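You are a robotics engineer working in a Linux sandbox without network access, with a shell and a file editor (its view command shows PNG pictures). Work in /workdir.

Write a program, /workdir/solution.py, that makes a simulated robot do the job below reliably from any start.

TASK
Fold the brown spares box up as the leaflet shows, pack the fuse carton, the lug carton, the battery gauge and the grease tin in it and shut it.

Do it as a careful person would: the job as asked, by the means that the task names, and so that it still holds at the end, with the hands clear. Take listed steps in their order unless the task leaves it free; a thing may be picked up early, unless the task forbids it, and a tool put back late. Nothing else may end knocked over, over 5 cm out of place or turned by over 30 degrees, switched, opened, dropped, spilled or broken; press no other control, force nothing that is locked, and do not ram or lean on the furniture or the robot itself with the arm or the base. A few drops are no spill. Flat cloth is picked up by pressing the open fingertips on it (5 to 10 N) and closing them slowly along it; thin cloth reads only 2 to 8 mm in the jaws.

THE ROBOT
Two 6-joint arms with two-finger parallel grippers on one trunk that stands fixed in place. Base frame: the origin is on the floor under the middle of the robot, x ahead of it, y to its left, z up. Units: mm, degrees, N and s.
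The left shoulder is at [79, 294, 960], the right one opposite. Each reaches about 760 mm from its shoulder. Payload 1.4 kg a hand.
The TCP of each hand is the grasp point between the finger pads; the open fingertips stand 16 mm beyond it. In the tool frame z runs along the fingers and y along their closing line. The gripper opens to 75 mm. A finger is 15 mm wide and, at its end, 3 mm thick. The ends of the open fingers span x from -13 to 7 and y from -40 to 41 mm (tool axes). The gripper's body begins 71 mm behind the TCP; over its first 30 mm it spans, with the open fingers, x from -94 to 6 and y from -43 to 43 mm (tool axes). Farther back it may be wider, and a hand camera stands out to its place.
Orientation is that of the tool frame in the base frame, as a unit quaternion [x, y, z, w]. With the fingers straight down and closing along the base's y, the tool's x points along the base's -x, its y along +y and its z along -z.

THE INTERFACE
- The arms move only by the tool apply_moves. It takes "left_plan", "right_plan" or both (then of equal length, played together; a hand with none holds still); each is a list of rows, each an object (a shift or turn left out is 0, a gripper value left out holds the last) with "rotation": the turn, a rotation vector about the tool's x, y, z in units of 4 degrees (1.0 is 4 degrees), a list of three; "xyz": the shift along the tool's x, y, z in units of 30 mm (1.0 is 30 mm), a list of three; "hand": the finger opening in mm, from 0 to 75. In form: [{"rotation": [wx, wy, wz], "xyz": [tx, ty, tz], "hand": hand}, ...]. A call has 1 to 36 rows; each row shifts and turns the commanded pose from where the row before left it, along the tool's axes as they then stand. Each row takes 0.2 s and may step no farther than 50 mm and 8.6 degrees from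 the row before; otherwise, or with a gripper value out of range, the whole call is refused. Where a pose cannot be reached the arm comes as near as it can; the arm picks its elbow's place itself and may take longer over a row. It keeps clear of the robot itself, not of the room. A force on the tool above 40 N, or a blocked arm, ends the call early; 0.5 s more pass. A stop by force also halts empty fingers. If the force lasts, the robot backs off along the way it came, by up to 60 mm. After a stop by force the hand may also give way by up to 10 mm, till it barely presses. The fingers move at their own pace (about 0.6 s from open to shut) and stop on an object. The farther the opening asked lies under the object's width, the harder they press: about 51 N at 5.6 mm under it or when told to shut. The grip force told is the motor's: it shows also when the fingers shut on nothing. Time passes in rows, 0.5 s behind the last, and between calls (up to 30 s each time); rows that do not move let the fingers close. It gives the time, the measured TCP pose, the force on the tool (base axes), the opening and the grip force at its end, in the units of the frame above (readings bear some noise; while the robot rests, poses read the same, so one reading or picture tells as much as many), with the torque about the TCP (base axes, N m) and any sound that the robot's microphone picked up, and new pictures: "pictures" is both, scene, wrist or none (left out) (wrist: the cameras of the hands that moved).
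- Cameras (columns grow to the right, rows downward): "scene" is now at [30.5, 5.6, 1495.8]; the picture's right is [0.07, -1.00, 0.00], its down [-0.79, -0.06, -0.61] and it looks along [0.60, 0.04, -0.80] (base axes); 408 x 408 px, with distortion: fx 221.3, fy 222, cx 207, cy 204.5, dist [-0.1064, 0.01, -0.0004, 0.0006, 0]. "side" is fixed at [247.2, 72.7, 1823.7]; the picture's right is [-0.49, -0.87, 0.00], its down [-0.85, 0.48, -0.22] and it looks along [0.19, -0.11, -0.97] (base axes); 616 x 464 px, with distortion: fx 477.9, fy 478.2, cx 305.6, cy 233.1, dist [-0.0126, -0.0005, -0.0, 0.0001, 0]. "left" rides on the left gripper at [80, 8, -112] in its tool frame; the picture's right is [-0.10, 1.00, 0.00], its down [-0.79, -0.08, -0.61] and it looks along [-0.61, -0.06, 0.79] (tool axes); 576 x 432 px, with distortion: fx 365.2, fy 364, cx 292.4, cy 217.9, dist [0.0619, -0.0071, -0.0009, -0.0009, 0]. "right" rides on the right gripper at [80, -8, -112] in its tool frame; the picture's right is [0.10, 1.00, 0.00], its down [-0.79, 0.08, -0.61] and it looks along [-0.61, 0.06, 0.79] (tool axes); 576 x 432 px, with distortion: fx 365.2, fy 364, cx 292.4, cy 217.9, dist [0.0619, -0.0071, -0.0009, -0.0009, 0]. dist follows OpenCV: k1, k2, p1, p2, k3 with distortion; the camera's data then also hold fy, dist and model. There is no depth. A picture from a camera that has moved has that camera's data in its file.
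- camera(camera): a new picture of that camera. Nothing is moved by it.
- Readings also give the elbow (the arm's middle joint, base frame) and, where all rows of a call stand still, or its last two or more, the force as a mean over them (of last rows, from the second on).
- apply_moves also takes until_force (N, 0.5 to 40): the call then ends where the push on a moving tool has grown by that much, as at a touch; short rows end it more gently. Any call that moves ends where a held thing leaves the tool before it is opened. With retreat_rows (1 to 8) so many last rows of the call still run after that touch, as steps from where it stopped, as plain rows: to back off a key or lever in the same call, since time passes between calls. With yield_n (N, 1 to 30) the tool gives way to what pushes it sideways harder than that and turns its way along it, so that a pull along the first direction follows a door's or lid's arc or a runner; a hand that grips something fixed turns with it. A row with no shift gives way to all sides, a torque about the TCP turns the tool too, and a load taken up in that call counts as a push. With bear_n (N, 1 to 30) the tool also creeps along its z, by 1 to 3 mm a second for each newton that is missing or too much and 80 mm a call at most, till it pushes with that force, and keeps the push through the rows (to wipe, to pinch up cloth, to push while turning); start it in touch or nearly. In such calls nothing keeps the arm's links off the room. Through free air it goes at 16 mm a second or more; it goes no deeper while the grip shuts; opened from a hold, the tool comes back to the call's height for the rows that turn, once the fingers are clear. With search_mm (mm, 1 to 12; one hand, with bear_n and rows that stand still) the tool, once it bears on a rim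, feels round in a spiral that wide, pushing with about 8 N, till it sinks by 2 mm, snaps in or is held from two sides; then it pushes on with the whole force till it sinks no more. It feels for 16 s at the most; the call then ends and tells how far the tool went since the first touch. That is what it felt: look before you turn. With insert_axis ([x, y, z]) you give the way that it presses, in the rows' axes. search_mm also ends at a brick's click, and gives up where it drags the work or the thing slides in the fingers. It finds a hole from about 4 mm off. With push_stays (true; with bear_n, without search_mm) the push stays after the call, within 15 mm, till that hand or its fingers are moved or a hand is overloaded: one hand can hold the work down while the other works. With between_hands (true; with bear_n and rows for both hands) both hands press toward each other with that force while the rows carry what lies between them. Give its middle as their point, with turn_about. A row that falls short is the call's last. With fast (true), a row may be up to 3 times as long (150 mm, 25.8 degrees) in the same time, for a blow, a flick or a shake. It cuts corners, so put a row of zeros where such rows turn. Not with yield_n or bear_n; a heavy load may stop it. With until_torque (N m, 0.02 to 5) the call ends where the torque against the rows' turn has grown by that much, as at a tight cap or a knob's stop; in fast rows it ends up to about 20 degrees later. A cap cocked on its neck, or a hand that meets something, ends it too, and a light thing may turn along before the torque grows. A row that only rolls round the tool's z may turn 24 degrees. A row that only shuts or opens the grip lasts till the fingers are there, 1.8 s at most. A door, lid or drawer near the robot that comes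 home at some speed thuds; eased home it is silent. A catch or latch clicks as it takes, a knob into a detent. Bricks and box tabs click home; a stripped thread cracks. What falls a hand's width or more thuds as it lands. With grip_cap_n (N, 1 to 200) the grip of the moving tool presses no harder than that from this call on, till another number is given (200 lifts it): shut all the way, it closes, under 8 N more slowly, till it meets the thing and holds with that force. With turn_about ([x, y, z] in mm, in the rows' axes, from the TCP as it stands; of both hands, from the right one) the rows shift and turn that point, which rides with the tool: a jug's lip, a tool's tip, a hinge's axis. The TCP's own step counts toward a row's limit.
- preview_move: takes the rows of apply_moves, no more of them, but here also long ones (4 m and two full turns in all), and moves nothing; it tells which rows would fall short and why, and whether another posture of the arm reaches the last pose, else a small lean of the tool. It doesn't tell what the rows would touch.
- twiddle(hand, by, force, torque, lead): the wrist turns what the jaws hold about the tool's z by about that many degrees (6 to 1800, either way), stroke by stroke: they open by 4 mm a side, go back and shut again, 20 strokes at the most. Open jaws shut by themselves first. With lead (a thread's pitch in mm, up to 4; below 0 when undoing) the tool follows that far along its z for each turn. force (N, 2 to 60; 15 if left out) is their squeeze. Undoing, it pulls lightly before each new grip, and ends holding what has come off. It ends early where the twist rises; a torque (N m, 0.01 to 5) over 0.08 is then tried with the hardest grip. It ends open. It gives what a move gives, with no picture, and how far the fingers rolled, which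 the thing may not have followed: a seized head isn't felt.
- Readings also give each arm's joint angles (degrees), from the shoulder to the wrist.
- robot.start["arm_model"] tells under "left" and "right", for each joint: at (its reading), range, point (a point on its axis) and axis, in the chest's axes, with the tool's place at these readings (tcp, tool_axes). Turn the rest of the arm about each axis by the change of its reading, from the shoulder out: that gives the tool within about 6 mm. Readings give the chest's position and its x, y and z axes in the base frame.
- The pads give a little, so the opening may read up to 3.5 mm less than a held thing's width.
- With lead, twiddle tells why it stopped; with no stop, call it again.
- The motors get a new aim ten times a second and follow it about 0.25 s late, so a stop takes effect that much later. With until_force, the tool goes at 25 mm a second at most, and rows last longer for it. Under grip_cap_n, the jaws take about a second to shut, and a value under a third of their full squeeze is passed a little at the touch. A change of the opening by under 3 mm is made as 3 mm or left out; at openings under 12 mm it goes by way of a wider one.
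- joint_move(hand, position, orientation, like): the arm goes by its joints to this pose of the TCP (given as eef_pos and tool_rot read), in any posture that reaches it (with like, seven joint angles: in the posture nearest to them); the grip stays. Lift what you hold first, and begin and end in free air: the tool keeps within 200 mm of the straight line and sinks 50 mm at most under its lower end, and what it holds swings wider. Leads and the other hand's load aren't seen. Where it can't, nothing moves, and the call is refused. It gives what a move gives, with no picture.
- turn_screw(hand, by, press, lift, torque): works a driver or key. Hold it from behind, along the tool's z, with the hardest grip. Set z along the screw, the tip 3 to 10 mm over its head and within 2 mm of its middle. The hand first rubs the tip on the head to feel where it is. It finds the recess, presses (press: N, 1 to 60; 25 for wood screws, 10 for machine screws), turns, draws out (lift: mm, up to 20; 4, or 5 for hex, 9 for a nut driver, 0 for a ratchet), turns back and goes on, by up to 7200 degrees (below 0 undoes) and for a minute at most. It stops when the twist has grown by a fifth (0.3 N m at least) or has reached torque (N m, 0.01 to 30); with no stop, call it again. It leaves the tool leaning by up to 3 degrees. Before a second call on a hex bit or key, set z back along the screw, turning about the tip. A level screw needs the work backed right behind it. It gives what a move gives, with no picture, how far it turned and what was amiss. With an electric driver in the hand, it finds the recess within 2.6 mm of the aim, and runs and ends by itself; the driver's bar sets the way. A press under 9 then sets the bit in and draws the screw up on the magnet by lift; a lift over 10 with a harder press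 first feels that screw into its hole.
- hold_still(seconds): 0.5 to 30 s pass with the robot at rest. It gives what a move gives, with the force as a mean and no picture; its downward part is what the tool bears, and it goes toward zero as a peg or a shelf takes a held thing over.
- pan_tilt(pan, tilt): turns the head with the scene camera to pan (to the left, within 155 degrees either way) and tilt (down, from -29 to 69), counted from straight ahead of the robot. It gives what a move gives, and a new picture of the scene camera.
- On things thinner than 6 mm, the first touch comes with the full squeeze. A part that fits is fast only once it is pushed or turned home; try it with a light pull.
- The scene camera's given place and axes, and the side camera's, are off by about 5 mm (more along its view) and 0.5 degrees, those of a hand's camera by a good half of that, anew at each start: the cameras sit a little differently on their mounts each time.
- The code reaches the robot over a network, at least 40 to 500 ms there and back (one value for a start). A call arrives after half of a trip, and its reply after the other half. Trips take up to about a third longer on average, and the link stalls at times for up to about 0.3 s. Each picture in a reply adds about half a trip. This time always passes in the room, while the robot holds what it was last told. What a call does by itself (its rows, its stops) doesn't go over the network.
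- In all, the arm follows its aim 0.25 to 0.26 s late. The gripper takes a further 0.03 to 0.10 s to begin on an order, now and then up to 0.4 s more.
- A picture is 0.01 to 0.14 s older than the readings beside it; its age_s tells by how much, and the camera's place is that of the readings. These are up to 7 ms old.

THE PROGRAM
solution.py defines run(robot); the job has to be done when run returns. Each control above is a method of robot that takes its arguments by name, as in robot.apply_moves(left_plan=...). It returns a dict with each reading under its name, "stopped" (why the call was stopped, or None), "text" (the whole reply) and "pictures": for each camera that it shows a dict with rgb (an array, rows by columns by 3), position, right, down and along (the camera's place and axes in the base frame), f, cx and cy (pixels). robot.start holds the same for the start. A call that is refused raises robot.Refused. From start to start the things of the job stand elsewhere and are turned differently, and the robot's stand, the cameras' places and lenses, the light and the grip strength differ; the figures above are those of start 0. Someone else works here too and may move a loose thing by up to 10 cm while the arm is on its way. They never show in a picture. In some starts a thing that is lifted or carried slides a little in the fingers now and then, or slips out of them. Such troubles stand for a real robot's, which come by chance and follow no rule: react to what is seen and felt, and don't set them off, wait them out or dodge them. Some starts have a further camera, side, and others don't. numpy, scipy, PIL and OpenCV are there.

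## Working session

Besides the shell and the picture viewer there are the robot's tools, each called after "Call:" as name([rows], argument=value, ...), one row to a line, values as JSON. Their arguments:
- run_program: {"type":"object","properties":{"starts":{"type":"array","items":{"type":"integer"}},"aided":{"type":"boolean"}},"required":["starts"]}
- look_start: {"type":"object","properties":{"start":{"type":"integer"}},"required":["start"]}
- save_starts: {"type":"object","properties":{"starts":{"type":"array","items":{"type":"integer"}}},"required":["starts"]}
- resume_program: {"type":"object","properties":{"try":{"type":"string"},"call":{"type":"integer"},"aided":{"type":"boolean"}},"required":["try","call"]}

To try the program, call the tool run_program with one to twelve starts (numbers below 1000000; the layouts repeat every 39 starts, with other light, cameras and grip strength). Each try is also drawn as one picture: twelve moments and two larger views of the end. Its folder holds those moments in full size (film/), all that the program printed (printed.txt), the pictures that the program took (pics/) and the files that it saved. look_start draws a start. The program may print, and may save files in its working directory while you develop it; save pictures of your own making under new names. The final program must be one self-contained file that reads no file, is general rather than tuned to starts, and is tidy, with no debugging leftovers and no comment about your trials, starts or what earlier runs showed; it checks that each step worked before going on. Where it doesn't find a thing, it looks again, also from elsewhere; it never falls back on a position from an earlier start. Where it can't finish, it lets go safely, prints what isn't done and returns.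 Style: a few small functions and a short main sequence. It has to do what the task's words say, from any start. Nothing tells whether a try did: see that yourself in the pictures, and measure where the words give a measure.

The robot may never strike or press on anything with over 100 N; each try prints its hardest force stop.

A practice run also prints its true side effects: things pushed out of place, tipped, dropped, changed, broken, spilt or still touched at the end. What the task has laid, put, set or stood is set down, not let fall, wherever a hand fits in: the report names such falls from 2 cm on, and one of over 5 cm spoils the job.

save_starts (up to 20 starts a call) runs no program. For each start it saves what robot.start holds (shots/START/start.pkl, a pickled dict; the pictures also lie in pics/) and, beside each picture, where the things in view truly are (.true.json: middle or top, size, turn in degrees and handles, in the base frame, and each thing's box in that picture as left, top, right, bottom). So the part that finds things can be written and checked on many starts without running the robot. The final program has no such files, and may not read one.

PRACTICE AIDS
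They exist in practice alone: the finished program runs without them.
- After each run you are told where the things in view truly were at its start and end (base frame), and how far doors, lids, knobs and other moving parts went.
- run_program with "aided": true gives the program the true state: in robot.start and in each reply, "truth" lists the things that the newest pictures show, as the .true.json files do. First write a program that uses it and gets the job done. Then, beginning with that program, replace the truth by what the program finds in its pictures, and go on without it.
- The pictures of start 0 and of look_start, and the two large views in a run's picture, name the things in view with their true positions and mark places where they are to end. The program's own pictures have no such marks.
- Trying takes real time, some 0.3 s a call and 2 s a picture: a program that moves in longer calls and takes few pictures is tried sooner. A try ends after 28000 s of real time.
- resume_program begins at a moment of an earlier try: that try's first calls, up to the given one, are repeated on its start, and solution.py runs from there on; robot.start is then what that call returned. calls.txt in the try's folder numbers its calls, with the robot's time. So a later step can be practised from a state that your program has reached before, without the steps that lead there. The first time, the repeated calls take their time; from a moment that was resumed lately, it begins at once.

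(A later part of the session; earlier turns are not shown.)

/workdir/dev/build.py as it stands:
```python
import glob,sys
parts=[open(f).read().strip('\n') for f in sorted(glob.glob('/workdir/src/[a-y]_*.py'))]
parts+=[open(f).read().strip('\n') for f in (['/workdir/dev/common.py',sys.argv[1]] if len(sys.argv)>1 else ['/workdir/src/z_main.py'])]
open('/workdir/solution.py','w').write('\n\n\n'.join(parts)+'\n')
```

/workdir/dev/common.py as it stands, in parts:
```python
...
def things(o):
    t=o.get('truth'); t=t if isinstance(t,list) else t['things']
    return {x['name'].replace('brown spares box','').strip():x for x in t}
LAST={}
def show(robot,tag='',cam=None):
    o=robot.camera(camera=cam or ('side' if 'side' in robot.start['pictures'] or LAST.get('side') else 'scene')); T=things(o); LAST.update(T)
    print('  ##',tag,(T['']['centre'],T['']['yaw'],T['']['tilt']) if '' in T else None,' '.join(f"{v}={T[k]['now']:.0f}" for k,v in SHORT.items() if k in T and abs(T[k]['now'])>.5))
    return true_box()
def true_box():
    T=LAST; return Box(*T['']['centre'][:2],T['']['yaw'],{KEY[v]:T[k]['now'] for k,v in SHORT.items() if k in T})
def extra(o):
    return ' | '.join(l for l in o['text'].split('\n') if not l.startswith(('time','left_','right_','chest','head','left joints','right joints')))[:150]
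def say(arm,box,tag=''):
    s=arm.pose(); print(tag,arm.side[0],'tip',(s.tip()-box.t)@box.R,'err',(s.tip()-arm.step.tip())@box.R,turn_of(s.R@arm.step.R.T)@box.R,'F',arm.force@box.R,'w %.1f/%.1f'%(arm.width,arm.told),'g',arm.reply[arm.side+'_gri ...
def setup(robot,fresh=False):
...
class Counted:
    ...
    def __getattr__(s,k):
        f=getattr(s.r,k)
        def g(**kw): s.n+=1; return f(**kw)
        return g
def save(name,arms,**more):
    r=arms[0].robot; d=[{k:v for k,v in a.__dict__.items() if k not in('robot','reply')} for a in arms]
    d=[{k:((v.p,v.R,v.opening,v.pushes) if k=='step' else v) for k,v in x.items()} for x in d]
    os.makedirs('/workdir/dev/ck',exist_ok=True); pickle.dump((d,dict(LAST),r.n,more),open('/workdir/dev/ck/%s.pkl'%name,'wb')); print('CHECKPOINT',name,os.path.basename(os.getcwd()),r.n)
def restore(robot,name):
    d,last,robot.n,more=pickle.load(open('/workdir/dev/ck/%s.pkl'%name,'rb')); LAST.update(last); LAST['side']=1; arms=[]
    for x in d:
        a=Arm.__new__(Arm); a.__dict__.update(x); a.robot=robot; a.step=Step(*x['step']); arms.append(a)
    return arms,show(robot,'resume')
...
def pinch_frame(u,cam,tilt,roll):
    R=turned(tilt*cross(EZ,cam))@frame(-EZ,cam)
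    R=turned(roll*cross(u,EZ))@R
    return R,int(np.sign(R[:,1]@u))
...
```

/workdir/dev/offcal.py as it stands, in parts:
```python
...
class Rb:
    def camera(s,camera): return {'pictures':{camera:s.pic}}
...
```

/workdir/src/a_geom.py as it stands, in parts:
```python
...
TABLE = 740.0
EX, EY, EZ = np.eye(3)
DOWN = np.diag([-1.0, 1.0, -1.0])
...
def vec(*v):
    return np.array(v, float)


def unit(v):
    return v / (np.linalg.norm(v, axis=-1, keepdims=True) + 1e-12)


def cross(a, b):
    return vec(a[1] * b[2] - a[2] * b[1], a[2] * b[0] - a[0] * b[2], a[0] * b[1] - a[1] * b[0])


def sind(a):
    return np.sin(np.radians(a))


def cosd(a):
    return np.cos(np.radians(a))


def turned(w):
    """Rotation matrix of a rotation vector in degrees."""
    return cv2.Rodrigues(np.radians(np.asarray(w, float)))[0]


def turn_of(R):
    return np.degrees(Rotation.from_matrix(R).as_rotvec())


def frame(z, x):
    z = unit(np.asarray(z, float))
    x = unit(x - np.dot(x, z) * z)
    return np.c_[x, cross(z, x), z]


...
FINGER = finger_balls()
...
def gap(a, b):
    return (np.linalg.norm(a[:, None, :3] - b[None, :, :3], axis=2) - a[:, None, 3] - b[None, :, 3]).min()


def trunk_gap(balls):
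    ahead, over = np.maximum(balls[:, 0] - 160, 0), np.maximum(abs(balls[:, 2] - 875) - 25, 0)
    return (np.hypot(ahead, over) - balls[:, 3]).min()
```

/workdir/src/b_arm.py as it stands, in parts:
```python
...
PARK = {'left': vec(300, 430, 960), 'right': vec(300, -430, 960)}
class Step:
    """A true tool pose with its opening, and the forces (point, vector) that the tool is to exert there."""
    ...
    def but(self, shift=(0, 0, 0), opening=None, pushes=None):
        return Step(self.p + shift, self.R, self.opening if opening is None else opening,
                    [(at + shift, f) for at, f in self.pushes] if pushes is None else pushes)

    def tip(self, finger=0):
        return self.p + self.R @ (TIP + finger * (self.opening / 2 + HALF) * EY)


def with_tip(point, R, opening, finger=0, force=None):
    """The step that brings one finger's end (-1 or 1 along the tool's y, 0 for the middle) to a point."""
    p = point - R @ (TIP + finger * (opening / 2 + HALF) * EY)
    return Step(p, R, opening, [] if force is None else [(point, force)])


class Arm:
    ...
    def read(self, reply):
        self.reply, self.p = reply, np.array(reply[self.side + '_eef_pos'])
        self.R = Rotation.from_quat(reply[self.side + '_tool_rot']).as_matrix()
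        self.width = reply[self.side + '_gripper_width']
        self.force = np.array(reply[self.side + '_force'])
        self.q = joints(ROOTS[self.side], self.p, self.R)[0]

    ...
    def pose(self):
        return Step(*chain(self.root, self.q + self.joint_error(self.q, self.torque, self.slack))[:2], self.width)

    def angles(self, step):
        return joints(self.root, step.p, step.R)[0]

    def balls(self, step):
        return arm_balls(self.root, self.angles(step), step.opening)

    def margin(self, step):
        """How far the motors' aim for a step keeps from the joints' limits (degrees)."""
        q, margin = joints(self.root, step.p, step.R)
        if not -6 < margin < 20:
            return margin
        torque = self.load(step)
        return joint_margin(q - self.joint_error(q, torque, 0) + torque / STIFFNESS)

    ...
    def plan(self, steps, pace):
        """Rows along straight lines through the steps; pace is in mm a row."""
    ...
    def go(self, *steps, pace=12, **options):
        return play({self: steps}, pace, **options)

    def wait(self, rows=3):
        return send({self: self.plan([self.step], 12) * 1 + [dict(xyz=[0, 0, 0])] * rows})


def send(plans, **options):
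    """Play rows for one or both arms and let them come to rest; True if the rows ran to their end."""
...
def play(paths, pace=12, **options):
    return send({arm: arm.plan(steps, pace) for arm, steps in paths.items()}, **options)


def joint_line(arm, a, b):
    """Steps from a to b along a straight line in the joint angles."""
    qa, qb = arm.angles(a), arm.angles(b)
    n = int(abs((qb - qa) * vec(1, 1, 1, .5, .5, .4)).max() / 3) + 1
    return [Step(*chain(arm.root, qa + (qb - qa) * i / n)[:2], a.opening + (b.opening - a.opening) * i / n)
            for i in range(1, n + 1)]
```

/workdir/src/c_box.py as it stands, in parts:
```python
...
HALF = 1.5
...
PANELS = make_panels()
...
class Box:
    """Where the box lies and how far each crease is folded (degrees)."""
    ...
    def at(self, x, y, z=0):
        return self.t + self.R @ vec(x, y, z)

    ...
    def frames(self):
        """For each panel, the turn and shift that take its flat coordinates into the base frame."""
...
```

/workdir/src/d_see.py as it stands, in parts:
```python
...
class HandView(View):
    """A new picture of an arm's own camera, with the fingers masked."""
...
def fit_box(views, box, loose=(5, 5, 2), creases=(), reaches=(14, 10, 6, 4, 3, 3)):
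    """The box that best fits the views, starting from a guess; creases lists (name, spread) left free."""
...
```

```bash
cd /workdir; cat >> dev/common.py <<'E'
ORI=[(tl,frame(turned(az*EZ)@vec(sind(tl),0,-cosd(tl)),turned(c*EZ)@EX)) for tl in (0,15,30,45) for az in range(0,360,30 if tl else 360) for c in range(0,360,30)]
def card_balls(box,skip=()):
    out=[]
    for name,(R,t) in box.frames().items():
        if name in skip: continue
        o=PANELS[name][3]; lo,hi=o.min(0),o.max(0)
        g=np.stack(np.meshgrid(*[np.linspace(lo[k],hi[k],int((hi[k]-lo[k])/14)+2) for k in (0,1)],[HALF]),-1).reshape(-1,3)@R.T+t
        out.append(g[g[:,2]>TABLE+8])
    g=np.vstack(out); return np.c_[g,np.full(len(g),2.)]
LEAF=np.array([(565+z*.15,y,740+z,5) for y in range(-130,240,20) for z in range(0,280,20)],float)
def room(arm,steps,obst=(),floor=-99):
    m=25
    for s in steps:
        m=min(m,arm.margin(s))
        if m<floor: return m
    for s in steps:
        B=arm.balls(s); hi=B[2*len(FINGER):]
        m=min(m,trunk_gap(B)-15,(hi[:,2]-hi[:,3]).min()-TABLE+5,gap(B,LEAF),*(gap(B,o)-k for o,k in obst if len(o)))
        if m<floor: return m
    return m
def best_ori(arm,pts,obst=(),opening=0,ori=None):
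    best=(-99,None)
    for tl,R in ori or ORI:
        sc=room(arm,[with_tip(p,R,opening) for p in pts],obst,best[0]+tl*.1)-tl*.1
        if sc>best[0]: best=(sc,R)
    return best
def between(a,b,s): return Box(a.x+s*(b.x-a.x),a.y+s*(b.y-a.y),a.yaw+s*((b.yaw-a.yaw+180)%360-180),a.angles)
def hover(a,step,**k):
    a.go(*joint_line(a,a.step,step),pace=30,**k)
def park(*arms):
    for a in arms: a.grip=0
    play({a:joint_line(a,a.step,Step(PARK[a.side],DOWN,75)) for a in arms},30)
def drag(robot,arms,box,goal,edge,N=6,spots=None):
    way=[between(box,goal,s) for s in np.linspace(0,1,9)]
    spots=spots or [(x,y) for x in (-70,0,70) for y in (-160,-100,-50,0,50,100,150,200,250)]
    def fine(a,p):
        P=np.array([b.at(*p,3) for b in way]); r=np.hypot(*(P-a.root)[:,:2].T)
        return P if P[:,0].min()>max(edge+15,260) and r.max()<560 and P[:,0].max()<520 else None
    C=[[P for P in (fine(a,p) for p in spots) if P is not None] for a in arms]
    sep,A,B=max(((min(np.linalg.norm(A[0]-B[0]),300)+.5*min((A-B)[:,1].min(),150),A,B) for A in C[0] for B in C[1]),key=lambda c:c[0])
    s1,R1=best_ori(arms[0],A[::4],[(card_balls(b),0) for b in way[::4]]); o=np.vstack([arms[0].balls(with_tip(p,R1,0)) for p in A[::4]])
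    s2,R2=best_ori(arms[1],B[::4],[(o,15)]+[(card_balls(b),0) for b in way[::4]]); print('drag',sep,s1,s2,(A[0]-box.t)@box.R,(B[0]-box.t)@box.R)
    job=list(zip(arms,(A,B),(R1,R2)))
    play({a:joint_line(a,a.step,with_tip(P[0]+70*EZ,R,0)) for a,P,R in job},30)
    play({a:[with_tip(P[0]+5*EZ,R,0),with_tip(P[0],R,0,force=-N*EZ)] for a,P,R in job},10)
    plans={a:[] for a in arms}; n=int(max(np.linalg.norm(np.diff(P,axis=0),axis=1).sum() for _,P,_ in job)/7)+2
    for s in np.linspace(0,8,n+1)[1:]:
        i=min(int(s),7)
        for a,P,R in job: plans[a]+=a.plan([with_tip(P[i]+(s-i)*(P[i+1]-P[i]),R,0,force=-N*EZ+.45*N*unit(P[i+1]-P[i]))],99)
    send(plans)
    for a in arms: say(a,goal,'dragged')
    play({a:[with_tip(P[-1],R,0,force=-N*EZ),with_tip(P[-1]+4*EZ,R,0),with_tip(P[-1]+70*EZ,R,0)] for a,P,R in job},10); park(*arms)
    return show(robot,'dragged')
def hinge_pose(H,u,c,tilt):
    def S(roll,w,d=1.5,lift=0,fi=0,fo=0,M=0):
        R,g=pinch_frame(u,c*cross(EZ,u),tilt,roll); s=with_tip(H-d*u+(lift+3*abs(sind(tilt)))*EZ,R,w,-g)
        s.pushes=[(s.tip(-g),-(fi+M*20)*EZ),(s.tip(-g)+50*u,M*20*EZ),(s.tip(g),-fo*EZ)]; s.g=g; return s
    return S
def pick_pinch(arms,Hs,u,rolls,tilts,obst=()):
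    best=(-99,)
    for a in arms:
        for k,H in enumerate(Hs):
            for c in (1,-1):
                for t in tilts:
                    S=hinge_pose(H,u,c,t); sc=room(a,[S(r,w) for r,w in rolls],obst,best[0])-abs(t)*.15-k*.5
                    if sc>best[0]: best=(sc,a,k,c,t)
    print('pinch %.1f'%best[0],best[1].side,best[2:]); return best[1:]
def truth_angle(robot,a,name):
    LAST.update(things(robot.camera(camera=a.side))); return true_box().angles[name]
def flat_fold(robot,arms,box,name,Hbs,U,W,K,top=65,skip=()):
    a,k,c,t=pick_pinch(arms,[box.at(*h,3) for h in Hbs],box.way(*U),((-4,65),(45,45),(top,3)),(-12,0,12),[(card_balls(box,[name,*skip]),-8)]); Hb=Hbs[k]
    mk=lambda b:hinge_pose(b.at(*Hb,3),b.way(*U),c,t); S=mk(box); hover(a,S(-3,75,d=14,lift=70))
    M=lambda phi:K*min(phi,.34*phi+12)
    for n,last in enumerate((22,45,45,45)):
        box=fit_box([HandView(a)],show(robot,'',a.side),creases=[(name,3)]); S=mk(box); u=box.way(*U); rest=box.angles[name]
        w0=W*cosd(rest)+18; r0=-np.degrees(np.arcsin(3/w0))+.5
        a.go(S(r0,w0,d=12,lift=30),S(r0,w0,d=12,lift=6),pace=15); a.go(S(r0,w0,d=12),S(r0,w0,d=12,fi=12,fo=4),pace=5)
        a.grip=14; a.go(S(r0,w0-11,d=6.5,fi=12,fo=4),pace=3); a.wait(); log=[]
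        for roll in (10,22,34,45):
            if roll>last: break
            d=np.clip((box.at(*Hb)-a.pose().tip(-a.step.g))@u,-3,12)
            log.append('d%.1f w%.1f g%.0f'%(d,a.width,a.reply[a.side+'_gripper_force']))
            a.go(S(roll,a.width,d=d,fi=15,M=M(roll+8+rest)*.8),pace=6); log.append('| %d:%.0f e%.1f'%(roll,truth_angle(robot,a,name),turn_of(a.pose().R@a.step.R.T)@cross(u,EZ)))
            if a.width<20: break
        print('  ',*log,'w%.1f'%a.width)
        if a.width<10 and rest>15: break
        a.go(S(min(roll,10),a.width,d=d,fi=5),pace=12); a.grip=0; a.go(a.step.but(3*EZ,opening=min(75,w0),pushes=[])); a.go(S(-3,75,d=14,lift=60),pace=20)
    else: return show(robot,'no flip')
    a.grip=50; H=a.pose().tip(-a.step.g); H[2]=743; S=hinge_pose(H,u,c,t)
    for roll in (35,50,top):
        a.go(S(roll,2,d=0,fi=10,M=M(90+roll)),pace=8); print('  twist',roll,truth_angle(robot,a,name),'e%.1f'%(turn_of(a.pose().R@a.step.R.T)@cross(u,EZ)),a.width,(a.pose().tip()-a.step.tip())@box.R,extra(a.reply))
    a.go(S(0,2,d=0,fi=3),pace=12); a.grip=0; a.go(a.step.but(opening=40,pushes=[])); a.go(a.step.but(80*EZ)); park(a)
    return show(robot,'end')
E
cat > dev/t6.py <<'E'
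def trial(robot):
    arms,box=setup(robot)
    box=drag(robot,arms,box,Box(350,20,125),180); save('dragged',arms)
    box=flat_fold(robot,arms,box,('side',-1),[(-96.5,y) for y in (0,-40,40)],(-1,0),48,.01); save('side1',arms)
    box=flat_fold(robot,arms,box,('side',1),[(96.5,y) for y in (0,-40,40)],(1,0),48,.01); save('side2',arms)
E
cd dev; python3 build.py t6.py
```

```text
(no output)
```

Call:
run_program(starts=[1], aided=true)

```text
start 1: the program ran to its end; ended at 231 s after 131 calls; force stops 1, the hardest at 40 N; side effects: none; picture: runs/023_start1/film.png
truly, at the start (base frame, mm): brown spares box middle [319.0, 90.0, 741.0], turned 176.0 degrees; fuse carton middle [310.0, 347.0, 749.0], turned -131.0 degrees; brown spares box inside top [319.0, 88.0, 743.0], turned 176.0 degrees; lug carton middle [359.0, 444.0, 750.0], turned -39.0 degrees; battery gauge middle [385.0, -407.0, 750.0], turned -174.0 degrees; grease tin middle [508.0, -290.0, 749.0], turned -113.0 degrees; brown spares box lid middle [305.0, -106.0, 741.0], turned to 0.0 degrees (shut 90.0, open 0.0); brown spares box lid flap middle [298.0, -196.0, 741.0], turned to 0.0 degrees (shut 90.0, open 0.0); brown spares box left lid wing middle [414.0, -117.0, 741.0], turned to 0.0 degrees (shut 90.0, open 0.0); brown spares box back wall middle [311.0, -10.0, 741.0], turned to -0.0 degrees (shut 90.0, open 0.0); brown spares box right lid wing middle [194.0, -101.0, 741.0], turned to 0.0 degrees (shut 90.0, open 0.0); brown spares box front wall middle [326.0, 191.0, 741.0], turned to -0.0 degrees (shut 90.0, open 0.0); brown spares box wall top middle [328.0, 218.0, 741.0], turned to -0.0 degrees (shut 90.0, open 0.0); brown spares box right front ear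 middle [206.0, 201.0, 741.0], turned to -0.0 degrees (shut 90.0, open 0.0); brown spares box inner wall middle [330.0, 245.0, 741.0], turned to 0.0 degrees (shut 90.0, open 0.0); brown spares box left back ear middle [432.0, -18.0, 741.0], turned to 0.0 degrees (shut 90.0, open 0.0)
truly, at the end (base frame, mm): brown spares box middle [343.0, 33.0, 742.0], turned 134.0 degrees; fuse carton middle [310.0, 347.0, 749.0], turned -131.0 degrees; brown spares box inside top [342.0, 31.0, 743.0], turned 134.0 degrees; lug carton middle [359.0, 444.0, 750.0], turned -39.0 degrees; battery gauge middle [385.0, -407.0, 750.0], turned -174.0 degrees; grease tin middle [508.0, -290.0, 749.0], turned -113.0 degrees; brown spares box right front ear middle [345.0, 177.0, 765.0], turned to -1.3 degrees (shut 90.0, open 0.0); brown spares box left lid wing middle [278.0, -186.0, 742.0], turned to 0.2 degrees (shut 90.0, open 0.0); brown spares box lid flap middle [138.0, -169.0, 742.0], turned to 0.2 degrees (shut 90.0, open 0.0); brown spares box left back ear middle [356.0, -124.0, 744.0], turned to 0.7 degrees (shut 90.0, open 0.0); brown spares box right side middle [272.0, 105.0, 765.0], turned to 78.4 degrees (shut 90.0, open 0.0); brown spares box inner wall middle [454.0, 141.0, 742.0], turned to 0.1 degrees (shut 90.0, open 0.0); brown spares box wall top middle [434.0, 122.0, 742.0], turned to -0.1 degrees (shut 90.0, open 0.0); brown spares box lid middle [203.0, -105.0, 742.0], turned to -0.0 degrees (shut 90.0, open 0.0); brown spares box front wall middle [415.0, 103.0, 742.0], turned to 0.5 degrees (shut 90.0, open 0.0)
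truly, parts that move: brown spares box lid turns from 90 (shut) to 0 (open) degrees: 0 at the start, -0.1 to 0.1 on the way, -0 at the end; brown spares box lid flap turns from 90 (shut) to 0 (open) degrees: 0 at the start, 0 to 0.2 on the way, 0.2 at the end; brown spares box left lid wing turns from 90 (shut) to 0 (open) degrees: 0 at the start, 0 to 0.2 on the way, 0.2 at the end; brown spares box back wall turns from 90 (shut) to 0 (open) degrees: -0 at the start, -0.1 to 0.2 on the way, -0 at the end; brown spares box right lid wing turns from 90 (shut) to 0 (open) degrees: 0 at the start, 0 to 0.3 on the way, 0.2 at the end; brown spares box front wall turns from 90 (shut) to 0 (open) degrees: -0 at the start, -0.1 to 0.6 on the way, 0.5 at the end; brown spares box wall top turns from 90 (shut) to 0 (open) degrees: -0 at the start, -0.1 to -0 on the way, -0.1 at the end; brown spares box right front ear turns from 90 (shut) to 0 (open) degrees: -0 at the start, -6.8 to 0.1 on the way, -1.3 at the end
```

```bash
cd /workdir; dev/p 190
```

```text
  ## start ([319.0, 90.0, 741.0], 176.0, 0) 
drag 375.0 25.0 25.0 [   0. -160.    3.] [-70. 150.   3.]
dragged l tip [   3.5 -154.5    1. ] err [ 3.5  5.5 -2. ] [ 1.3 -0.6 -0.1] F [6.3 1.8 6.9] w 0.0/0.0 g 0.0 stops so far: 1, the hardest at 40 N
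dragged r tip [-72.8 149.8   3.3] err [-2.8 -0.2  0.3] [ 0.1  0.2 -0.4] F [-3.5 -3.3  5.5] w 0.0/0.0 g 40.6 stops so far: 1, the hardest at 40 N
  ## dragged ([352.0, 26.0, 742.0], 136.0, 0) 
CHECKPOINT dragged 023_start1 8
pinch 8.1 right (0, -1, 0)
  ##  ([352.0, 26.0, 742.0], 136.0, 0) 
   d11.5 w58.8 g13 | 10:16 e-0.3 d11.8 w58.1 g9 | 22:4 e-0.1 w21.8
  ##  ([350.0, 27.0, 742.0], 136.0, 0) ls=4
   d10.9 w57.0 g13 | 10:15 e0.3 d10.7 w56.3 g9 | 22:3 e-0.1 d1.5 w23.1 g0 | 34:3 e-0.2 w0.0
  ##  ([351.0, 27.0, 742.0], 136.0, 0) ls=3
   d11.0 w56.8 g12 | 10:16 e0.1 d11.1 w56.1 g9 | 22:4 e-0.3 w0.0
  ##  ([348.0, 28.0, 741.0], 137.0, 0) ls=4
   d11.8 w58.5 g9 | 10:5 e0.5 d-0.3 w33.2 g0 | 22:5 e0.2 w0.0
  ## no flip ([346.0, 32.0, 742.0], 137.0, 0) ls=5
CHECKPOINT side1 023_start1 64
pinch 4.6 right (1, 1, 12)
  ##  ([346.0, 32.0, 742.0], 137.0, 0) ls=5
   d1.5 w52.2 g10 | 10:12 e0.1 d-3.0 w45.7 g10 | 22:24 e-0.5 w43.9
  ##  ([345.0, 30.0, 741.0], 136.0, 0) rs=5 ls=5
   d3.8 w54.2 g9 | 10:19 e0.1 d-2.8 w45.6 g12 | 22:30 e-0.4 d-3.0 w44.2 g11 | 34:43 e-0.3 d-3.0 w43.4 g15 | 45:54 e0.4 w43.4
  ##  ([344.0, 32.0, 741.0], 136.0, 0) rs=25 ls=5
   d8.4 w53.2 g8 | 10:41 e0.9 d-0.8 w40.1 g13 | 22:52 e-0.3 d-0.1 w39.8 g10 | 34:66 e0.5 d-0.0 w38.8 g13 | 45:78 e0.9 w38.1
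  ##  ([342.0, 32.0, 741.0], 135.0, 0) rs=40 ls=5
   d4.0 w17.3 g4 | 10:98 e-0.8 w2.4
  twist 35 121.8 e-0.4 2.6 [-1.2  0.2 -0.1] stops so far: 1, the hardest at 40 N
  twist 50 129.9 e-5.1 3.1 [-1.1 -0.4 -0.5] stops so far: 1, the hardest at 40 N
  twist 65 137.6 e-6.7 7.0 [-4.4 -9.7  1.2] stops so far: 1, the hardest at 40 N
  ## end ([343.0, 33.0, 742.0], 134.0, 0) rfe=-1 lbe=1 rs=78
CHECKPOINT side2 023_start1 131
```

```bash
cd /workdir; head -9 runs/023_start1/calls.txt | cut -c1-200; python3 - <<'E'
import glob,cv2,numpy as np
F=sorted(glob.glob('/workdir/runs/023_start1/film/*.png')); print([f.split('/')[-1] for f in F])
L=sorted(glob.glob('/workdir/runs/023_start1/pics/*_side.png')); R=sorted(glob.glob('/workdir/runs/023_start1/pics/*_right.png'))
ims=[cv2.resize(cv2.imread(f),(440,330)) for f in (F[1],L[-3],L[-1],R[-3],R[-2],R[-1])]
cv2.imwrite('/tmp/m.png',np.vstack([np.hstack(ims[:3]),np.hstack(ims[3:])]))
E
```

```text
1 4.8 s apply_moves
2 5.0 s camera
3 10.0 s apply_moves
4 12.4 s apply_moves
5 20.0 s apply_moves
6 23.0 s apply_moves
7 27.9 s apply_moves
8 28.0 s camera
9 33.1 s apply_moves
['00_0s.png', '01_28s.png', '02_39s.png', '03_55s.png', '04_73s.png', '05_83s.png', '06_102s.png', '07_118s.png', '08_143s.png', '09_172s.png', '10_193s.png', '11_231s.png']
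```

View /tmp/m.png

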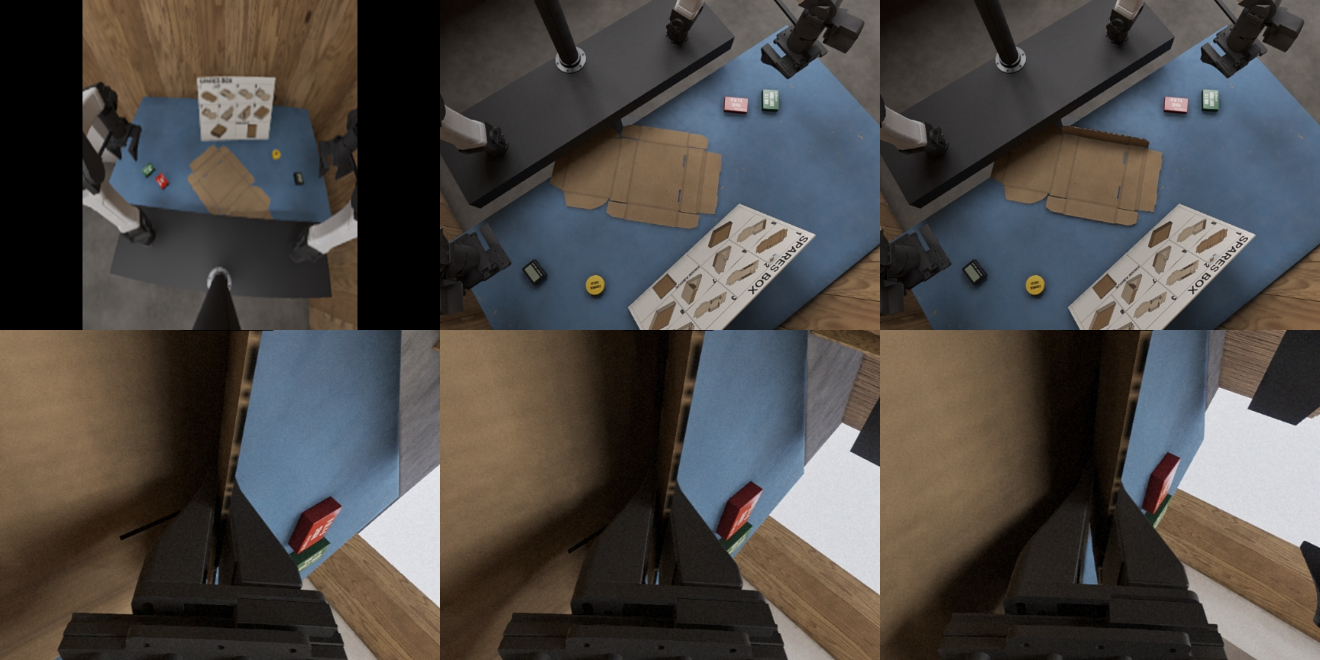

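```bash
cd /workdir
python3 - <<'E'
s=open('/workdir/dev/common.py').read()
i=s.index('def flat_fold')
s=s[:i]+'''
def twist_pose(H,u,c,tilt,u0):
    def S(phi,w,D=0,M=0,back=0):
        R,g=pinch_frame(u,c*cross(EZ,u),tilt,phi-90); e=cosd(phi)*u+sind(phi)*EZ; P=H+(u0+back)*e; s=with_tip(P,R,w)
        s.pushes=[(H,-(D+M*20)*EZ),(H+50*u,M*20*EZ)]; return s
    return S
def pick_twist(arms,Hs,u,phis,obst,u0):
    best=(-99,)
    for a in arms:
        for k,H in enumerate(Hs):
            for c in (1,-1):
                for t in (0,15,-15,30,-30,45,-45):
                    S=twist_pose(H,u,c,t,u0); sc=room(a,[S(p,w) for p,w in phis],obst,best[0])-abs(t)*.1-k*.5
                    if sc>best[0]: best=(sc,a,k,c,t)
    print('twist %.1f'%best[0],best[1].side,best[2:]); return best[1:]
def flat_fold(robot,arms,box,name,Hbs,U,W,K,top=155,skip=(),u0=17,stop=45):
    obst=[(card_balls(box,[name,*skip]),-8)]
    a,k,c,t=pick_pinch(arms,[box.at(*h,3) for h in Hbs],box.way(*U),((-4,65),(45,45)),(-12,0,12),obst); Hb=Hbs[k]
    mk=lambda b:hinge_pose(b.at(*Hb,3),b.way(*U),c,t); S=mk(box); hover(a,S(-3,75,d=14,lift=60))
    M=lambda phi:K*min(phi,.34*phi+12)
    for n in range(7):
        box=fit_box([HandView(a)],show(robot,'',a.side),creases=[(name,3)]); S=mk(box); u=box.way(*U); rest=box.angles[name]
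        if rest>stop: break
        w0=W*cosd(rest)+9; r0=-np.degrees(np.arcsin(3/w0))+.5
        a.go(S(r0,w0,d=4,lift=30),S(r0,w0,d=4,lift=6),pace=15); a.go(S(r0,w0,d=4),S(r0,w0,d=4,fi=12,fo=4),pace=5)
        a.grip=14; a.go(S(r0,w0-9,d=0,fi=12,fo=4),pace=3); a.wait(); log=[]
        for roll in (10,22,34,45):
            d=np.clip((box.at(*Hb)-a.pose().tip(-a.step.g))@u,-5,12)
            log.append('d%.1f w%.1f g%.0f'%(d,a.width,a.reply[a.side+'_gripper_force']))
            a.go(S(roll,a.width,d=d,fi=15,M=M(roll+8+rest)*.8),pace=6); log.append('| %d:%.0f e%.1f'%(roll,truth_angle(robot,a,name),turn_of(a.pose().R@a.step.R.T)@cross(u,EZ)))
            if a.width<20: break
        print('  ',*log,'w%.1f'%a.width)
        a.go(S(min(roll,10),a.width,d=d,fi=4),pace=12); a.grip=0; a.go(a.step.but(3*EZ,opening=min(75,w0+8),pushes=[])); a.go(S(-3,75,d=14,lift=60),pace=20)
    if not top: park(a); return show(robot,'end')
    a0=a; a,k,c,t=pick_twist(arms,[box.at(*h,1.5) for h in Hbs],box.way(*U),((80,50),(120,3),(top,3)),obst,u0); Hb=Hbs[k]
    if a is not a0: park(a0)
    mk=lambda b:twist_pose(b.at(*Hb,1.5),b.way(*U),c,t,u0); S=mk(box); hover(a,S(85,75,back=60))
    box=fit_box([HandView(a)],show(robot,'',a.side),creases=[(name,3)]); S=mk(box); u=box.way(*U)
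    a.go(S(80,60,back=40),S(80,60)); a.grip=60; a.go(S(85,3,D=4),S(90,3,D=6),pace=6); a.wait()
    for phi in (120,140,top):
        a.go(S(phi,3,D=8,M=M(phi)),pace=8); print('  twist',phi,truth_angle(robot,a,name),'e%.1f'%(turn_of(a.pose().R@a.step.R.T)@cross(u,EZ)),a.width,(a.pose().tip()-a.step.tip())@box.R)
    a.go(S(90,3,D=3),pace=12); a.grip=0; a.go(S(90,40)); a.go(S(90,40,back=70)); park(a)
    return show(robot,'end')
'''
s=s.replace("""        def g(**kw): s.n+=1; return f(**kw)""","""        def g(**kw):
            s.n+=1; o=f(**kw)
            if o.get('stopped') or 'out of reach' in o.get('text','') or 'leant' in o.get('text',''): print('   !!',s.n,o.get('stopped'),extra(o))
            return o""")
open('/workdir/dev/common.py','w').write(s)
E
cat > dev/t6.py <<'E'
def trial(robot):
    arms,box=restore(robot,'dragged')
    box=flat_fold(robot,arms,box,('side',-1),[(-96.5,y) for y in (0,-40,40)],(-1,0),48,.01,skip=[('front ear',-1),('back ear',-1)]); save('side1',arms)
    box=flat_fold(robot,arms,box,('side',1),[(96.5,y) for y in (0,-40,40)],(1,0),48,.01,skip=[('front ear',1),('back ear',1)]); save('side2',arms)
E
cd dev; python3 build.py t6.py
```

```text
(no output)
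```

Call:
resume_program(try="023_start1", call=8, aided=true)

```text
start 1: the program ran to its end; ended at 328 s after 179 calls; force stops 1, the hardest at 40 N; side effects: none; picture: runs/024_start1/film.png
truly, at the start (base frame, mm): brown spares box middle [319.0, 90.0, 741.0], turned 176.0 degrees; fuse carton middle [310.0, 347.0, 749.0], turned -131.0 degrees; brown spares box inside top [319.0, 88.0, 743.0], turned 176.0 degrees; lug carton middle [359.0, 444.0, 750.0], turned -39.0 degrees; battery gauge middle [385.0, -407.0, 750.0], turned -174.0 degrees; grease tin middle [508.0, -290.0, 749.0], turned -113.0 degrees; brown spares box lid middle [305.0, -106.0, 741.0], turned to 0.0 degrees (shut 90.0, open 0.0); brown spares box lid flap middle [298.0, -196.0, 741.0], turned to 0.0 degrees (shut 90.0, open 0.0); brown spares box left lid wing middle [414.0, -117.0, 741.0], turned to 0.0 degrees (shut 90.0, open 0.0); brown spares box back wall middle [311.0, -10.0, 741.0], turned to -0.0 degrees (shut 90.0, open 0.0); brown spares box right lid wing middle [194.0, -101.0, 741.0], turned to 0.0 degrees (shut 90.0, open 0.0); brown spares box front wall middle [326.0, 191.0, 741.0], turned to -0.0 degrees (shut 90.0, open 0.0); brown spares box wall top middle [328.0, 218.0, 741.0], turned to -0.0 degrees (shut 90.0, open 0.0); brown spares box right front ear middle [206.0, 201.0, 741.0], turned to -0.0 degrees (shut 90.0, open 0.0); brown spares box inner wall middle [330.0, 245.0, 741.0], turned to 0.0 degrees (shut 90.0, open 0.0); brown spares box left back ear middle [432.0, -18.0, 741.0], turned to 0.0 degrees (shut 90.0, open 0.0)
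truly, at the end (base frame, mm): brown spares box middle [341.0, 74.0, 742.0], turned 140.0 degrees; fuse carton middle [310.0, 347.0, 749.0], turned -131.0 degrees; brown spares box inside top [340.0, 72.0, 743.0], turned 140.0 degrees; lug carton middle [359.0, 444.0, 750.0], turned -39.0 degrees; battery gauge middle [385.0, -407.0, 750.0], turned -174.0 degrees; grease tin middle [508.0, -290.0, 749.0], turned -113.0 degrees; brown spares box right front ear middle [327.0, 219.0, 765.0], turned to -14.0 degrees (shut 90.0, open 0.0); brown spares box right side middle [266.0, 138.0, 766.0], turned to 85.1 degrees (shut 90.0, open 0.0); brown spares box inner wall middle [442.0, 191.0, 742.0], turned to 0.1 degrees (shut 90.0, open 0.0); brown spares box left lid wing middle [296.0, -150.0, 742.0], turned to 0.2 degrees (shut 90.0, open 0.0); brown spares box wall top middle [424.0, 171.0, 742.0], turned to -0.1 degrees (shut 90.0, open 0.0); brown spares box front wall middle [407.0, 150.0, 742.0], turned to 0.5 degrees (shut 90.0, open 0.0); brown spares box lid flap middle [155.0, -145.0, 742.0], turned to 0.2 degrees (shut 90.0, open 0.0); brown spares box left back ear middle [357.0, -71.0, 765.0], turned to -14.6 degrees (shut 90.0, open 0.0); brown spares box lid middle [214.0, -76.0, 742.0], turned to -0.0 degrees (shut 90.0, open 0.0); brown spares box right back ear middle [197.0, 66.0, 765.0], turned to -14.2 degrees (shut 90.0, open 0.0)
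truly, parts that move: brown spares box lid turns from 90 (shut) to 0 (open) degrees: 0 at the start, -0.2 to 0.1 on the way, -0 at the end; brown spares box lid flap turns from 90 (shut) to 0 (open) degrees: 0 at the start, 0 to 0.2 on the way, 0.2 at the end; brown spares box left lid wing turns from 90 (shut) to 0 (open) degrees: 0 at the start, 0 to 0.2 on the way, 0.2 at the end; brown spares box back wall turns from 90 (shut) to 0 (open) degrees: -0 at the start, -0.7 to 0.3 on the way, -0.1 at the end; brown spares box right lid wing turns from 90 (shut) to 0 (open) degrees: 0 at the start, -0.3 to 0.3 on the way, -0.2 at the end; brown spares box front wall turns from 90 (shut) to 0 (open) degrees: -0 at the start, -0.1 to 0.5 on the way, 0.5 at the end; brown spares box wall top turns from 90 (shut) to 0 (open) degrees: -0 at the start, -0.1 to -0 on the way, -0.1 at the end; brown spares box right front ear turns from 90 (shut) to 0 (open) degrees: -0 at the start, -30.8 to 0.2 on the way, -14 at the end
```

```bash
cd /workdir; dev/p 190
```

```text
  ## resume ([352.0, 26.0, 742.0], 136.0, 0) 
pinch 24.0 right (2, -1, 0)
  ##  ([352.0, 26.0, 742.0], 136.0, 0) 
   d4.1 w51.7 g13 | 10:14 e-0.0 d5.4 w51.0 g10 | 22:1 e-0.3 w12.4
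  ##  ([352.0, 25.0, 741.0], 136.0, 0) ls=1
   d3.0 w49.1 g13 | 10:2 e0.3 d-4.9 w29.4 g0 | 22:2 e0.2 w0.0
  ##  ([343.0, 36.0, 742.0], 136.0, 0) ls=2
   d3.9 w49.8 g11 | 10:2 e0.7 d-3.3 w32.5 g0 | 22:1 e-0.1 w0.0
  ##  ([340.0, 50.0, 741.0], 137.0, 0) ls=1
   d3.7 w50.2 g11 | 10:2 e0.1 w12.4
  ##  ([343.0, 49.0, 742.0], 137.0, 0) ls=2
   d2.1 w48.3 g13 | 10:16 e0.4 d2.7 w47.8 g10 | 22:26 e0.4 d1.2 w44.4 g10 | 34:38 e0.2 d2.0 w44.2 g10 | 45:49 e0.6 w44.0
   !! 75 stopped in row 12 (right hand): the held thing left the tool; the commanded pose is now the measured one stops so far: 1, the hardest at 40 N | stopped in row 12 (right hand): the h
  ##  ([341.0, 52.0, 741.0], 137.0, 0) ls=16
   d1.6 w45.9 g9 | 10:31 e0.2 d0.4 w43.4 g11 | 22:43 e0.2 d1.4 w43.0 g10 | 34:55 e-0.5 d2.3 w42.3 g14 | 45:67 e0.1 w41.5
  ##  ([341.0, 52.0, 741.0], 137.0, 0) ls=34
   d-0.3 w16.5 g5 | 10:96 e-2.3 w2.6
twist 9.3 right (0, -1, 15)
  ##  ([341.0, 56.0, 742.0], 137.0, 0) ls=52
  twist 120 121.1 e0.7 2.0 [ 3.1 -0.8  1.6]
  twist 140 140.5 e0.5 2.0 [ 3.5 -0.7  1.1]
  twist 155 150.4 e-2.1 2.7 [ 4.7 -1.2  2.9]
  ## end ([345.0, 60.0, 742.0], 138.0, 0) lbe=-15
CHECKPOINT side1 024_start1 122
pinch 2.8 right (1, 1, 12)
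  ##  ([345.0, 60.0, 742.0], 138.0, 0) lfe=-14 ls=85
   d-3.6 w46.2 g11 | 10:12 e-0.3 d-3.5 w45.7 g10 | 22:24 e-0.4 d-4.4 w43.5 g13 | 34:35 e-0.9 d-3.9 w43.5 g13 | 45:48 e0.3 w43.5
  ##  ([338.0, 75.0, 742.0], 141.0, 0) lfe=-14 rs=16 ls=85
   d-2.2 w44.4 g14 | 10:29 e0.3 d-2.8 w44.0 g12 | 22:41 e-0.2 d-2.2 w43.5 g9 | 34:54 e-0.1 d-2.0 w42.7 g12 | 45:66 e0.7 w42.3
  ##  ([337.0, 76.0, 741.0], 141.0, 0) lfe=-14 rs=33 ls=85
   d-3.0 w2.6 g23 | 10:96 e-1.3 w2.6
  ##  ([339.0, 75.0, 741.0], 140.0, 0) lfe=-14 rs=52 ls=85
twist 6.8 right (1, 1, 15)
  ##  ([339.0, 75.0, 741.0], 140.0, 0) lfe=-14 rs=52 ls=85
  twist 120 120.6 e1.0 2.0 [ 0.5  2.  -1.4]
  twist 140 139.3 e0.0 2.0 [-0.4  1.7 -1. ]
  twist 155 150.4 e-1.3 2.7 [ 0.2 -2.2  0.6]
  ## end ([341.0, 74.0, 742.0], 140.0, 0) rfe=-14 rbe=-14 lbe=-15 rs=85
CHECKPOINT side2 024_start1 187
```

```bash
cd /workdir
cat >> dev/common.py <<'E'
def plan_hold(arm,box,spots,others,skip=()):
    best=(-99,)
    for k,p in enumerate(spots):
        sc,R=best_ori(arm,[box.at(*p,3)],[(others,15),(card_balls(box,skip),-5)])
        if sc-k>best[0]: best=(sc-k,p,R)
    print('hold %.1f'%best[0],best[1],box.R.T@best[2][:,2]); return best[1:]
def hold(arm,box,p,R,N=14):
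    P=box.at(*p,3); hover(arm,with_tip(P+90*EZ,R,0)); arm.go(with_tip(P+6*EZ,R,0),pace=15); arm.go(with_tip(P,R,0),with_tip(P,R,0,force=-N*EZ),pace=4)
def unhold(arm):
    arm.go(arm.step.but(pushes=[]),arm.step.but(90*EZ,pushes=[]),pace=10); park(arm)
def ear_path(box,s,f,betas,r=40,z=30):
    out=[]
    for b in betas:
        d=vec(-s*sind(b),f*cosd(b),0); n=vec(s*cosd(b),f*sind(b),0); M=.003*np.clip(b+14,0,.34*max(b,0)+14)
        out.append((box.at(*(vec(s*98,f*73.3,z)+r*d+6*n)),-box.way(*n)*M/r*1000))
    return out
E
cat > dev/t7.py <<'E'
def trial(robot):
    arms,box=restore(robot,'side2'); robot.n=179
    for f,nm in ((-1,'front ear'),(1,'back ear')):
        skip=[(nm,1),(nm,-1)]; opts=[]
        for a in arms:
            r=[best_ori(a,[p for p,_ in ear_path(box,s,f,(-45,40,125))],[(card_balls(box,skip),-8)],ori=ORI[:300]) for s in (1,-1)]
            opts.append((min(x[0] for x in r)+(3 if (box.way(0,f)[1]>0)==(a.side=='left') else -30),a,[x[1] for x in r]))
        sc,a,Rs=max(opts,key=lambda o:o[0]); h=arms[1-arms.index(a)]; print('ears',sc,a.side)
        others=np.vstack([a.balls(with_tip(p,R,0)) for s,R in zip((1,-1),Rs) for p,_ in ear_path(box,s,f,(-45,40,125))])
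        hold(h,box,*plan_hold(h,box,[(0,-f*35),(30,-f*35),(-30,-f*35)],others)); box=show(robot,'held')
        for s,R in zip((1,-1),Rs):
            P=ear_path(box,s,f,range(-45,126,10)); hover(a,with_tip(P[0][0]+70*EZ,R,0))
            a.go(*[with_tip(p,R,0,force=F) for p,F in P],pace=10); say(a,box,'pushed'); show(robot)
            p=ear_path(box,s,f,(90,50)); a.go(with_tip(p[0][0],R,0),with_tip(p[1][0],R,0),with_tip(p[1][0]+70*EZ,R,0)); box=show(robot,'off')
        park(a); unhold(h)
    box=show(robot,'end'); save('ears',arms)
E
cd dev; python3 build.py t7.py
```

```text
(no output)
```

Call:
resume_program(try="024_start1", call=179, aided=true)

```text
start 1: the program ran to its end; ended at 400 s after 37 calls; force stops 0; side effects: none; picture: runs/025_start1/film.png
truly, at the start (base frame, mm): brown spares box middle [319.0, 90.0, 741.0], turned 176.0 degrees; fuse carton middle [310.0, 347.0, 749.0], turned -131.0 degrees; brown spares box inside top [319.0, 88.0, 743.0], turned 176.0 degrees; lug carton middle [359.0, 444.0, 750.0], turned -39.0 degrees; battery gauge middle [385.0, -407.0, 750.0], turned -174.0 degrees; grease tin middle [508.0, -290.0, 749.0], turned -113.0 degrees; brown spares box lid middle [305.0, -106.0, 741.0], turned to 0.0 degrees (shut 90.0, open 0.0); brown spares box lid flap middle [298.0, -196.0, 741.0], turned to 0.0 degrees (shut 90.0, open 0.0); brown spares box left lid wing middle [414.0, -117.0, 741.0], turned to 0.0 degrees (shut 90.0, open 0.0); brown spares box back wall middle [311.0, -10.0, 741.0], turned to -0.0 degrees (shut 90.0, open 0.0); brown spares box right lid wing middle [194.0, -101.0, 741.0], turned to 0.0 degrees (shut 90.0, open 0.0); brown spares box front wall middle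 [326.0, 191.0, 741.0], turned to -0.0 degrees (shut 90.0, open 0.0); brown spares box wall top middle [328.0, 218.0, 741.0], turned to -0.0 degrees (shut 90.0, open 0.0); brown spares box right front ear middle [206.0, 201.0, 741.0], turned to -0.0 degrees (shut 90.0, open 0.0); brown spares box inner wall middle [330.0, 245.0, 741.0], turned to 0.0 degrees (shut 90.0, open 0.0); brown spares box left back ear middle [432.0, -18.0, 741.0], turned to 0.0 degrees (shut 90.0, open 0.0)
truly, at the end (base frame, mm): brown spares box middle [348.0, 158.0, 741.0], turned 145.0 degrees; fuse carton middle [276.0, 379.0, 749.0], turned -134.0 degrees; brown spares box inside top [347.0, 156.0, 743.0], turned 145.0 degrees; lug carton middle [359.0, 444.0, 750.0], turned -39.0 degrees; battery gauge middle [385.0, -407.0, 750.0], turned -174.0 degrees; grease tin middle [508.0, -290.0, 749.0], turned -113.0 degrees; brown spares box right front ear middle [321.0, 301.0, 765.0], turned to -0.3 degrees (shut 90.0, open 0.0); brown spares box right side middle [263.0, 217.0, 765.0], turned to 74.2 degrees (shut 90.0, open 0.0); brown spares box inner wall middle [436.0, 285.0, 743.0], turned to 0.1 degrees (shut 90.0, open 0.0); brown spares box wall top middle [421.0, 263.0, 742.0], turned to -0.1 degrees (shut 90.0, open 0.0); brown spares box front wall middle [405.0, 241.0, 742.0], turned to 0.8 degrees (shut 90.0, open 0.0); brown spares box right back ear middle [206.0, 134.0, 764.0], turned to -0.4 degrees (shut 90.0, open 0.0); brown spares box left front ear middle [491.0, 182.0, 765.0], turned to -12.0 degrees (shut 90.0, open 0.0); brown spares box left side middle [428.0, 102.0, 766.0], turned to 85.4 degrees (shut 90.0, open 0.0); brown spares box back wall middle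 [290.0, 75.0, 742.0], turned to 0.0 degrees (shut 90.0, open 0.0); brown spares box left lid wing middle [324.0, -69.0, 742.0], turned to 0.2 degrees (shut 90.0, open 0.0)
truly, parts that move: brown spares box lid turns from 90 (shut) to 0 (open) degrees: 0 at the start, -0.2 to 0.9 on the way, -0 at the end; brown spares box lid flap turns from 90 (shut) to 0 (open) degrees: 0 at the start, 0 to 0.2 on the way, 0.2 at the end; brown spares box left lid wing turns from 90 (shut) to 0 (open) degrees: 0 at the start, 0 to 0.2 on the way, 0.2 at the end; brown spares box back wall turns from 90 (shut) to 0 (open) degrees: -0 at the start, -1.1 to 0.3 on the way, 0 at the end; brown spares box right lid wing turns from 90 (shut) to 0 (open) degrees: 0 at the start, -0.3 to 0 on the way, -0.1 at the end; brown spares box front wall turns from 90 (shut) to 0 (open) degrees: -0 at the start, -0 to 0.9 on the way, 0.8 at the end; brown spares box wall top turns from 90 (shut) to 0 (open) degrees: -0 at the start, -0.1 to -0 on the way, -0.1 at the end; brown spares box right front ear turns from 90 (shut) to 0 (open) degrees: -0 at the start, -6.1 to 0.3 on the way, -0.3 at the end
```

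```bash
cd /workdir; dev/p 170; tail -2 runs/024_start1/calls.txt; head -2 runs/025_start1/calls.txt; tail -1 runs/025_start1/calls.txt
```

```text
  ## resume ([341.0, 74.0, 742.0], 140.0, 0) rfe=-6 lfe=-14 rbe=-6 lbe=-15 rs=139 ls=84 bw=-1
ears 10.646422279675178 left
hold -7.3 (0, 35) [-0.2 -0.7 -0.7]
   !! 180 None right hand out of reach, approached as far as the arm can: row 11 (row 11: the arm is stretched; short by 12.0 mm and 2.0 degrees) | stops so far: 1, 
   !! 181 None right hand out of reach, approached as far as the arm can: row 6 (row 6: the arm would meet the robot's body; short by 13.0 mm and 3.0 degrees) | stop
   !! 182 None right hand out of reach, approached as far as the arm can: row 6 (row 6: the arm would meet the robot's body; short by 4.0 mm and 1.0 degrees) | stops
  ## held ([311.0, 187.0, 742.0], 151.0, 0) lfe=-14 lbe=-15 rs=74 ls=84
   !! 184 None left hand out of reach, approached as far as the arm can: row 36 (row 36: joint 6 at its end (1 is at the shoulder); short by 3.0 mm and 3.0 degrees) 
   !! 185 None left hand out of reach, approached as far as the arm can: row 2 (row 2: joint 6 at its end (1 is at the shoulder); short by 10.0 mm and 1.0 degrees) |
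pushed l tip [ 126.4 -100.6   93.3] err [0. 0. 0.] [0. 0. 0.] F [ 1.2 -0.8  0.6] w 0.0/0.0 g 40.6 left hand out of reach, approached as far as the arm can: row 2 (row 2: 
  ##  ([311.0, 187.0, 742.0], 151.0, 0) lfe=-14 lbe=-15 rs=74 ls=84
  ## off ([313.0, 185.0, 742.0], 151.0, 0) lfe=-14 lbe=-15 rs=74 ls=84
   !! 189 None left hand out of reach, approached as far as the arm can: row 3 (row 3: the arm would meet the other arm; short by 3.0 mm and 0.0 degrees) | stops so 
   !! 190 None left hand out of reach, approached as far as the arm can: row 1 (row 1: the arm would meet the other arm; short by 15.0 mm and 1.0 degrees) | stops so
pushed l tip [  20.8 -109.7  100.5] err [0. 0. 0.] [0. 0. 0.] F [ 2.1 -0.8 -0.2] w 0.0/0.0 g 40.9 left hand out of reach, approached as far as the arm can: row 1 (row 1: 
  ##  ([313.0, 185.0, 742.0], 151.0, 0) lfe=-14 lbe=-15 rs=74 ls=84
   !! 192 None left hand out of reach, approached as far as the arm can: row 3 (row 3: the arm would meet the other arm; short by 4.0 mm and 0.0 degrees) | stops so 
  ## off ([313.0, 185.0, 742.0], 151.0, 0) lfe=-14 lbe=-15 rs=74 ls=84
   !! 195 None right hand out of reach, approached as far as the arm can: row 1 (row 1: the arm would meet the robot's body; short by 8.0 mm and 1.0 degrees) | stops
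ears -11.175540202015128 right
hold 20.5 (0, -35) [-0.3  0.6 -0.7]
  ## held ([344.0, 156.0, 741.0], 143.0, 0) lfe=-12 lbe=-13 rs=74 ls=70
   !! 202 None right hand out of reach, approached as far as the arm can: row 29 (row 29: joint 6 at its end (1 is at the shoulder); short by 15.0 mm and 2.0 degrees
   !! 203 None right hand out of reach, approached as far as the arm can: row 3 (row 3: joint 6 at its end (1 is at the shoulder); short by 10.0 mm and 1.0 degrees) 
pushed r tip [123.   96.4  90. ] err [0. 0. 0.] [0. 0. 0.] F [0.3 1.5 1.6] w 1.9/2.6 g 0.1 right hand out of reach, approached as far as the arm can: row 3 (row 3: joint 
  ##  ([344.0, 156.0, 741.0], 143.0, 0) lfe=-12 rs=74 ls=70
  ## off ([344.0, 156.0, 741.0], 143.0, 0) lfe=-12 rs=74 ls=70
pushed r tip [-88.   95.2  24.2] err [-26.2  39.9  -5.8] [8.5 3.9 0.2] F [-1.9 12.1  4.2] w 1.0/2.6 g 0.1 stops so far: 1, the hardest at 40 N
  ##  ([348.0, 158.0, 742.0], 145.0, 0) fw=1 lbe=31 rs=74 ls=96 bw=-1 lid=1
  ## off ([348.0, 158.0, 741.0], 145.0, 0) fw=1 lbe=10 rs=74 ls=85
  ## end ([348.0, 158.0, 741.0], 145.0, 0) fw=1 lfe=-12 rs=74 ls=85
CHECKPOINT ears 025_start1 215
186 327.7 s apply_moves
187 327.8 s camera
1 4.8 s apply_moves
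2 5.0 s camera
216 400.2 s camera
```

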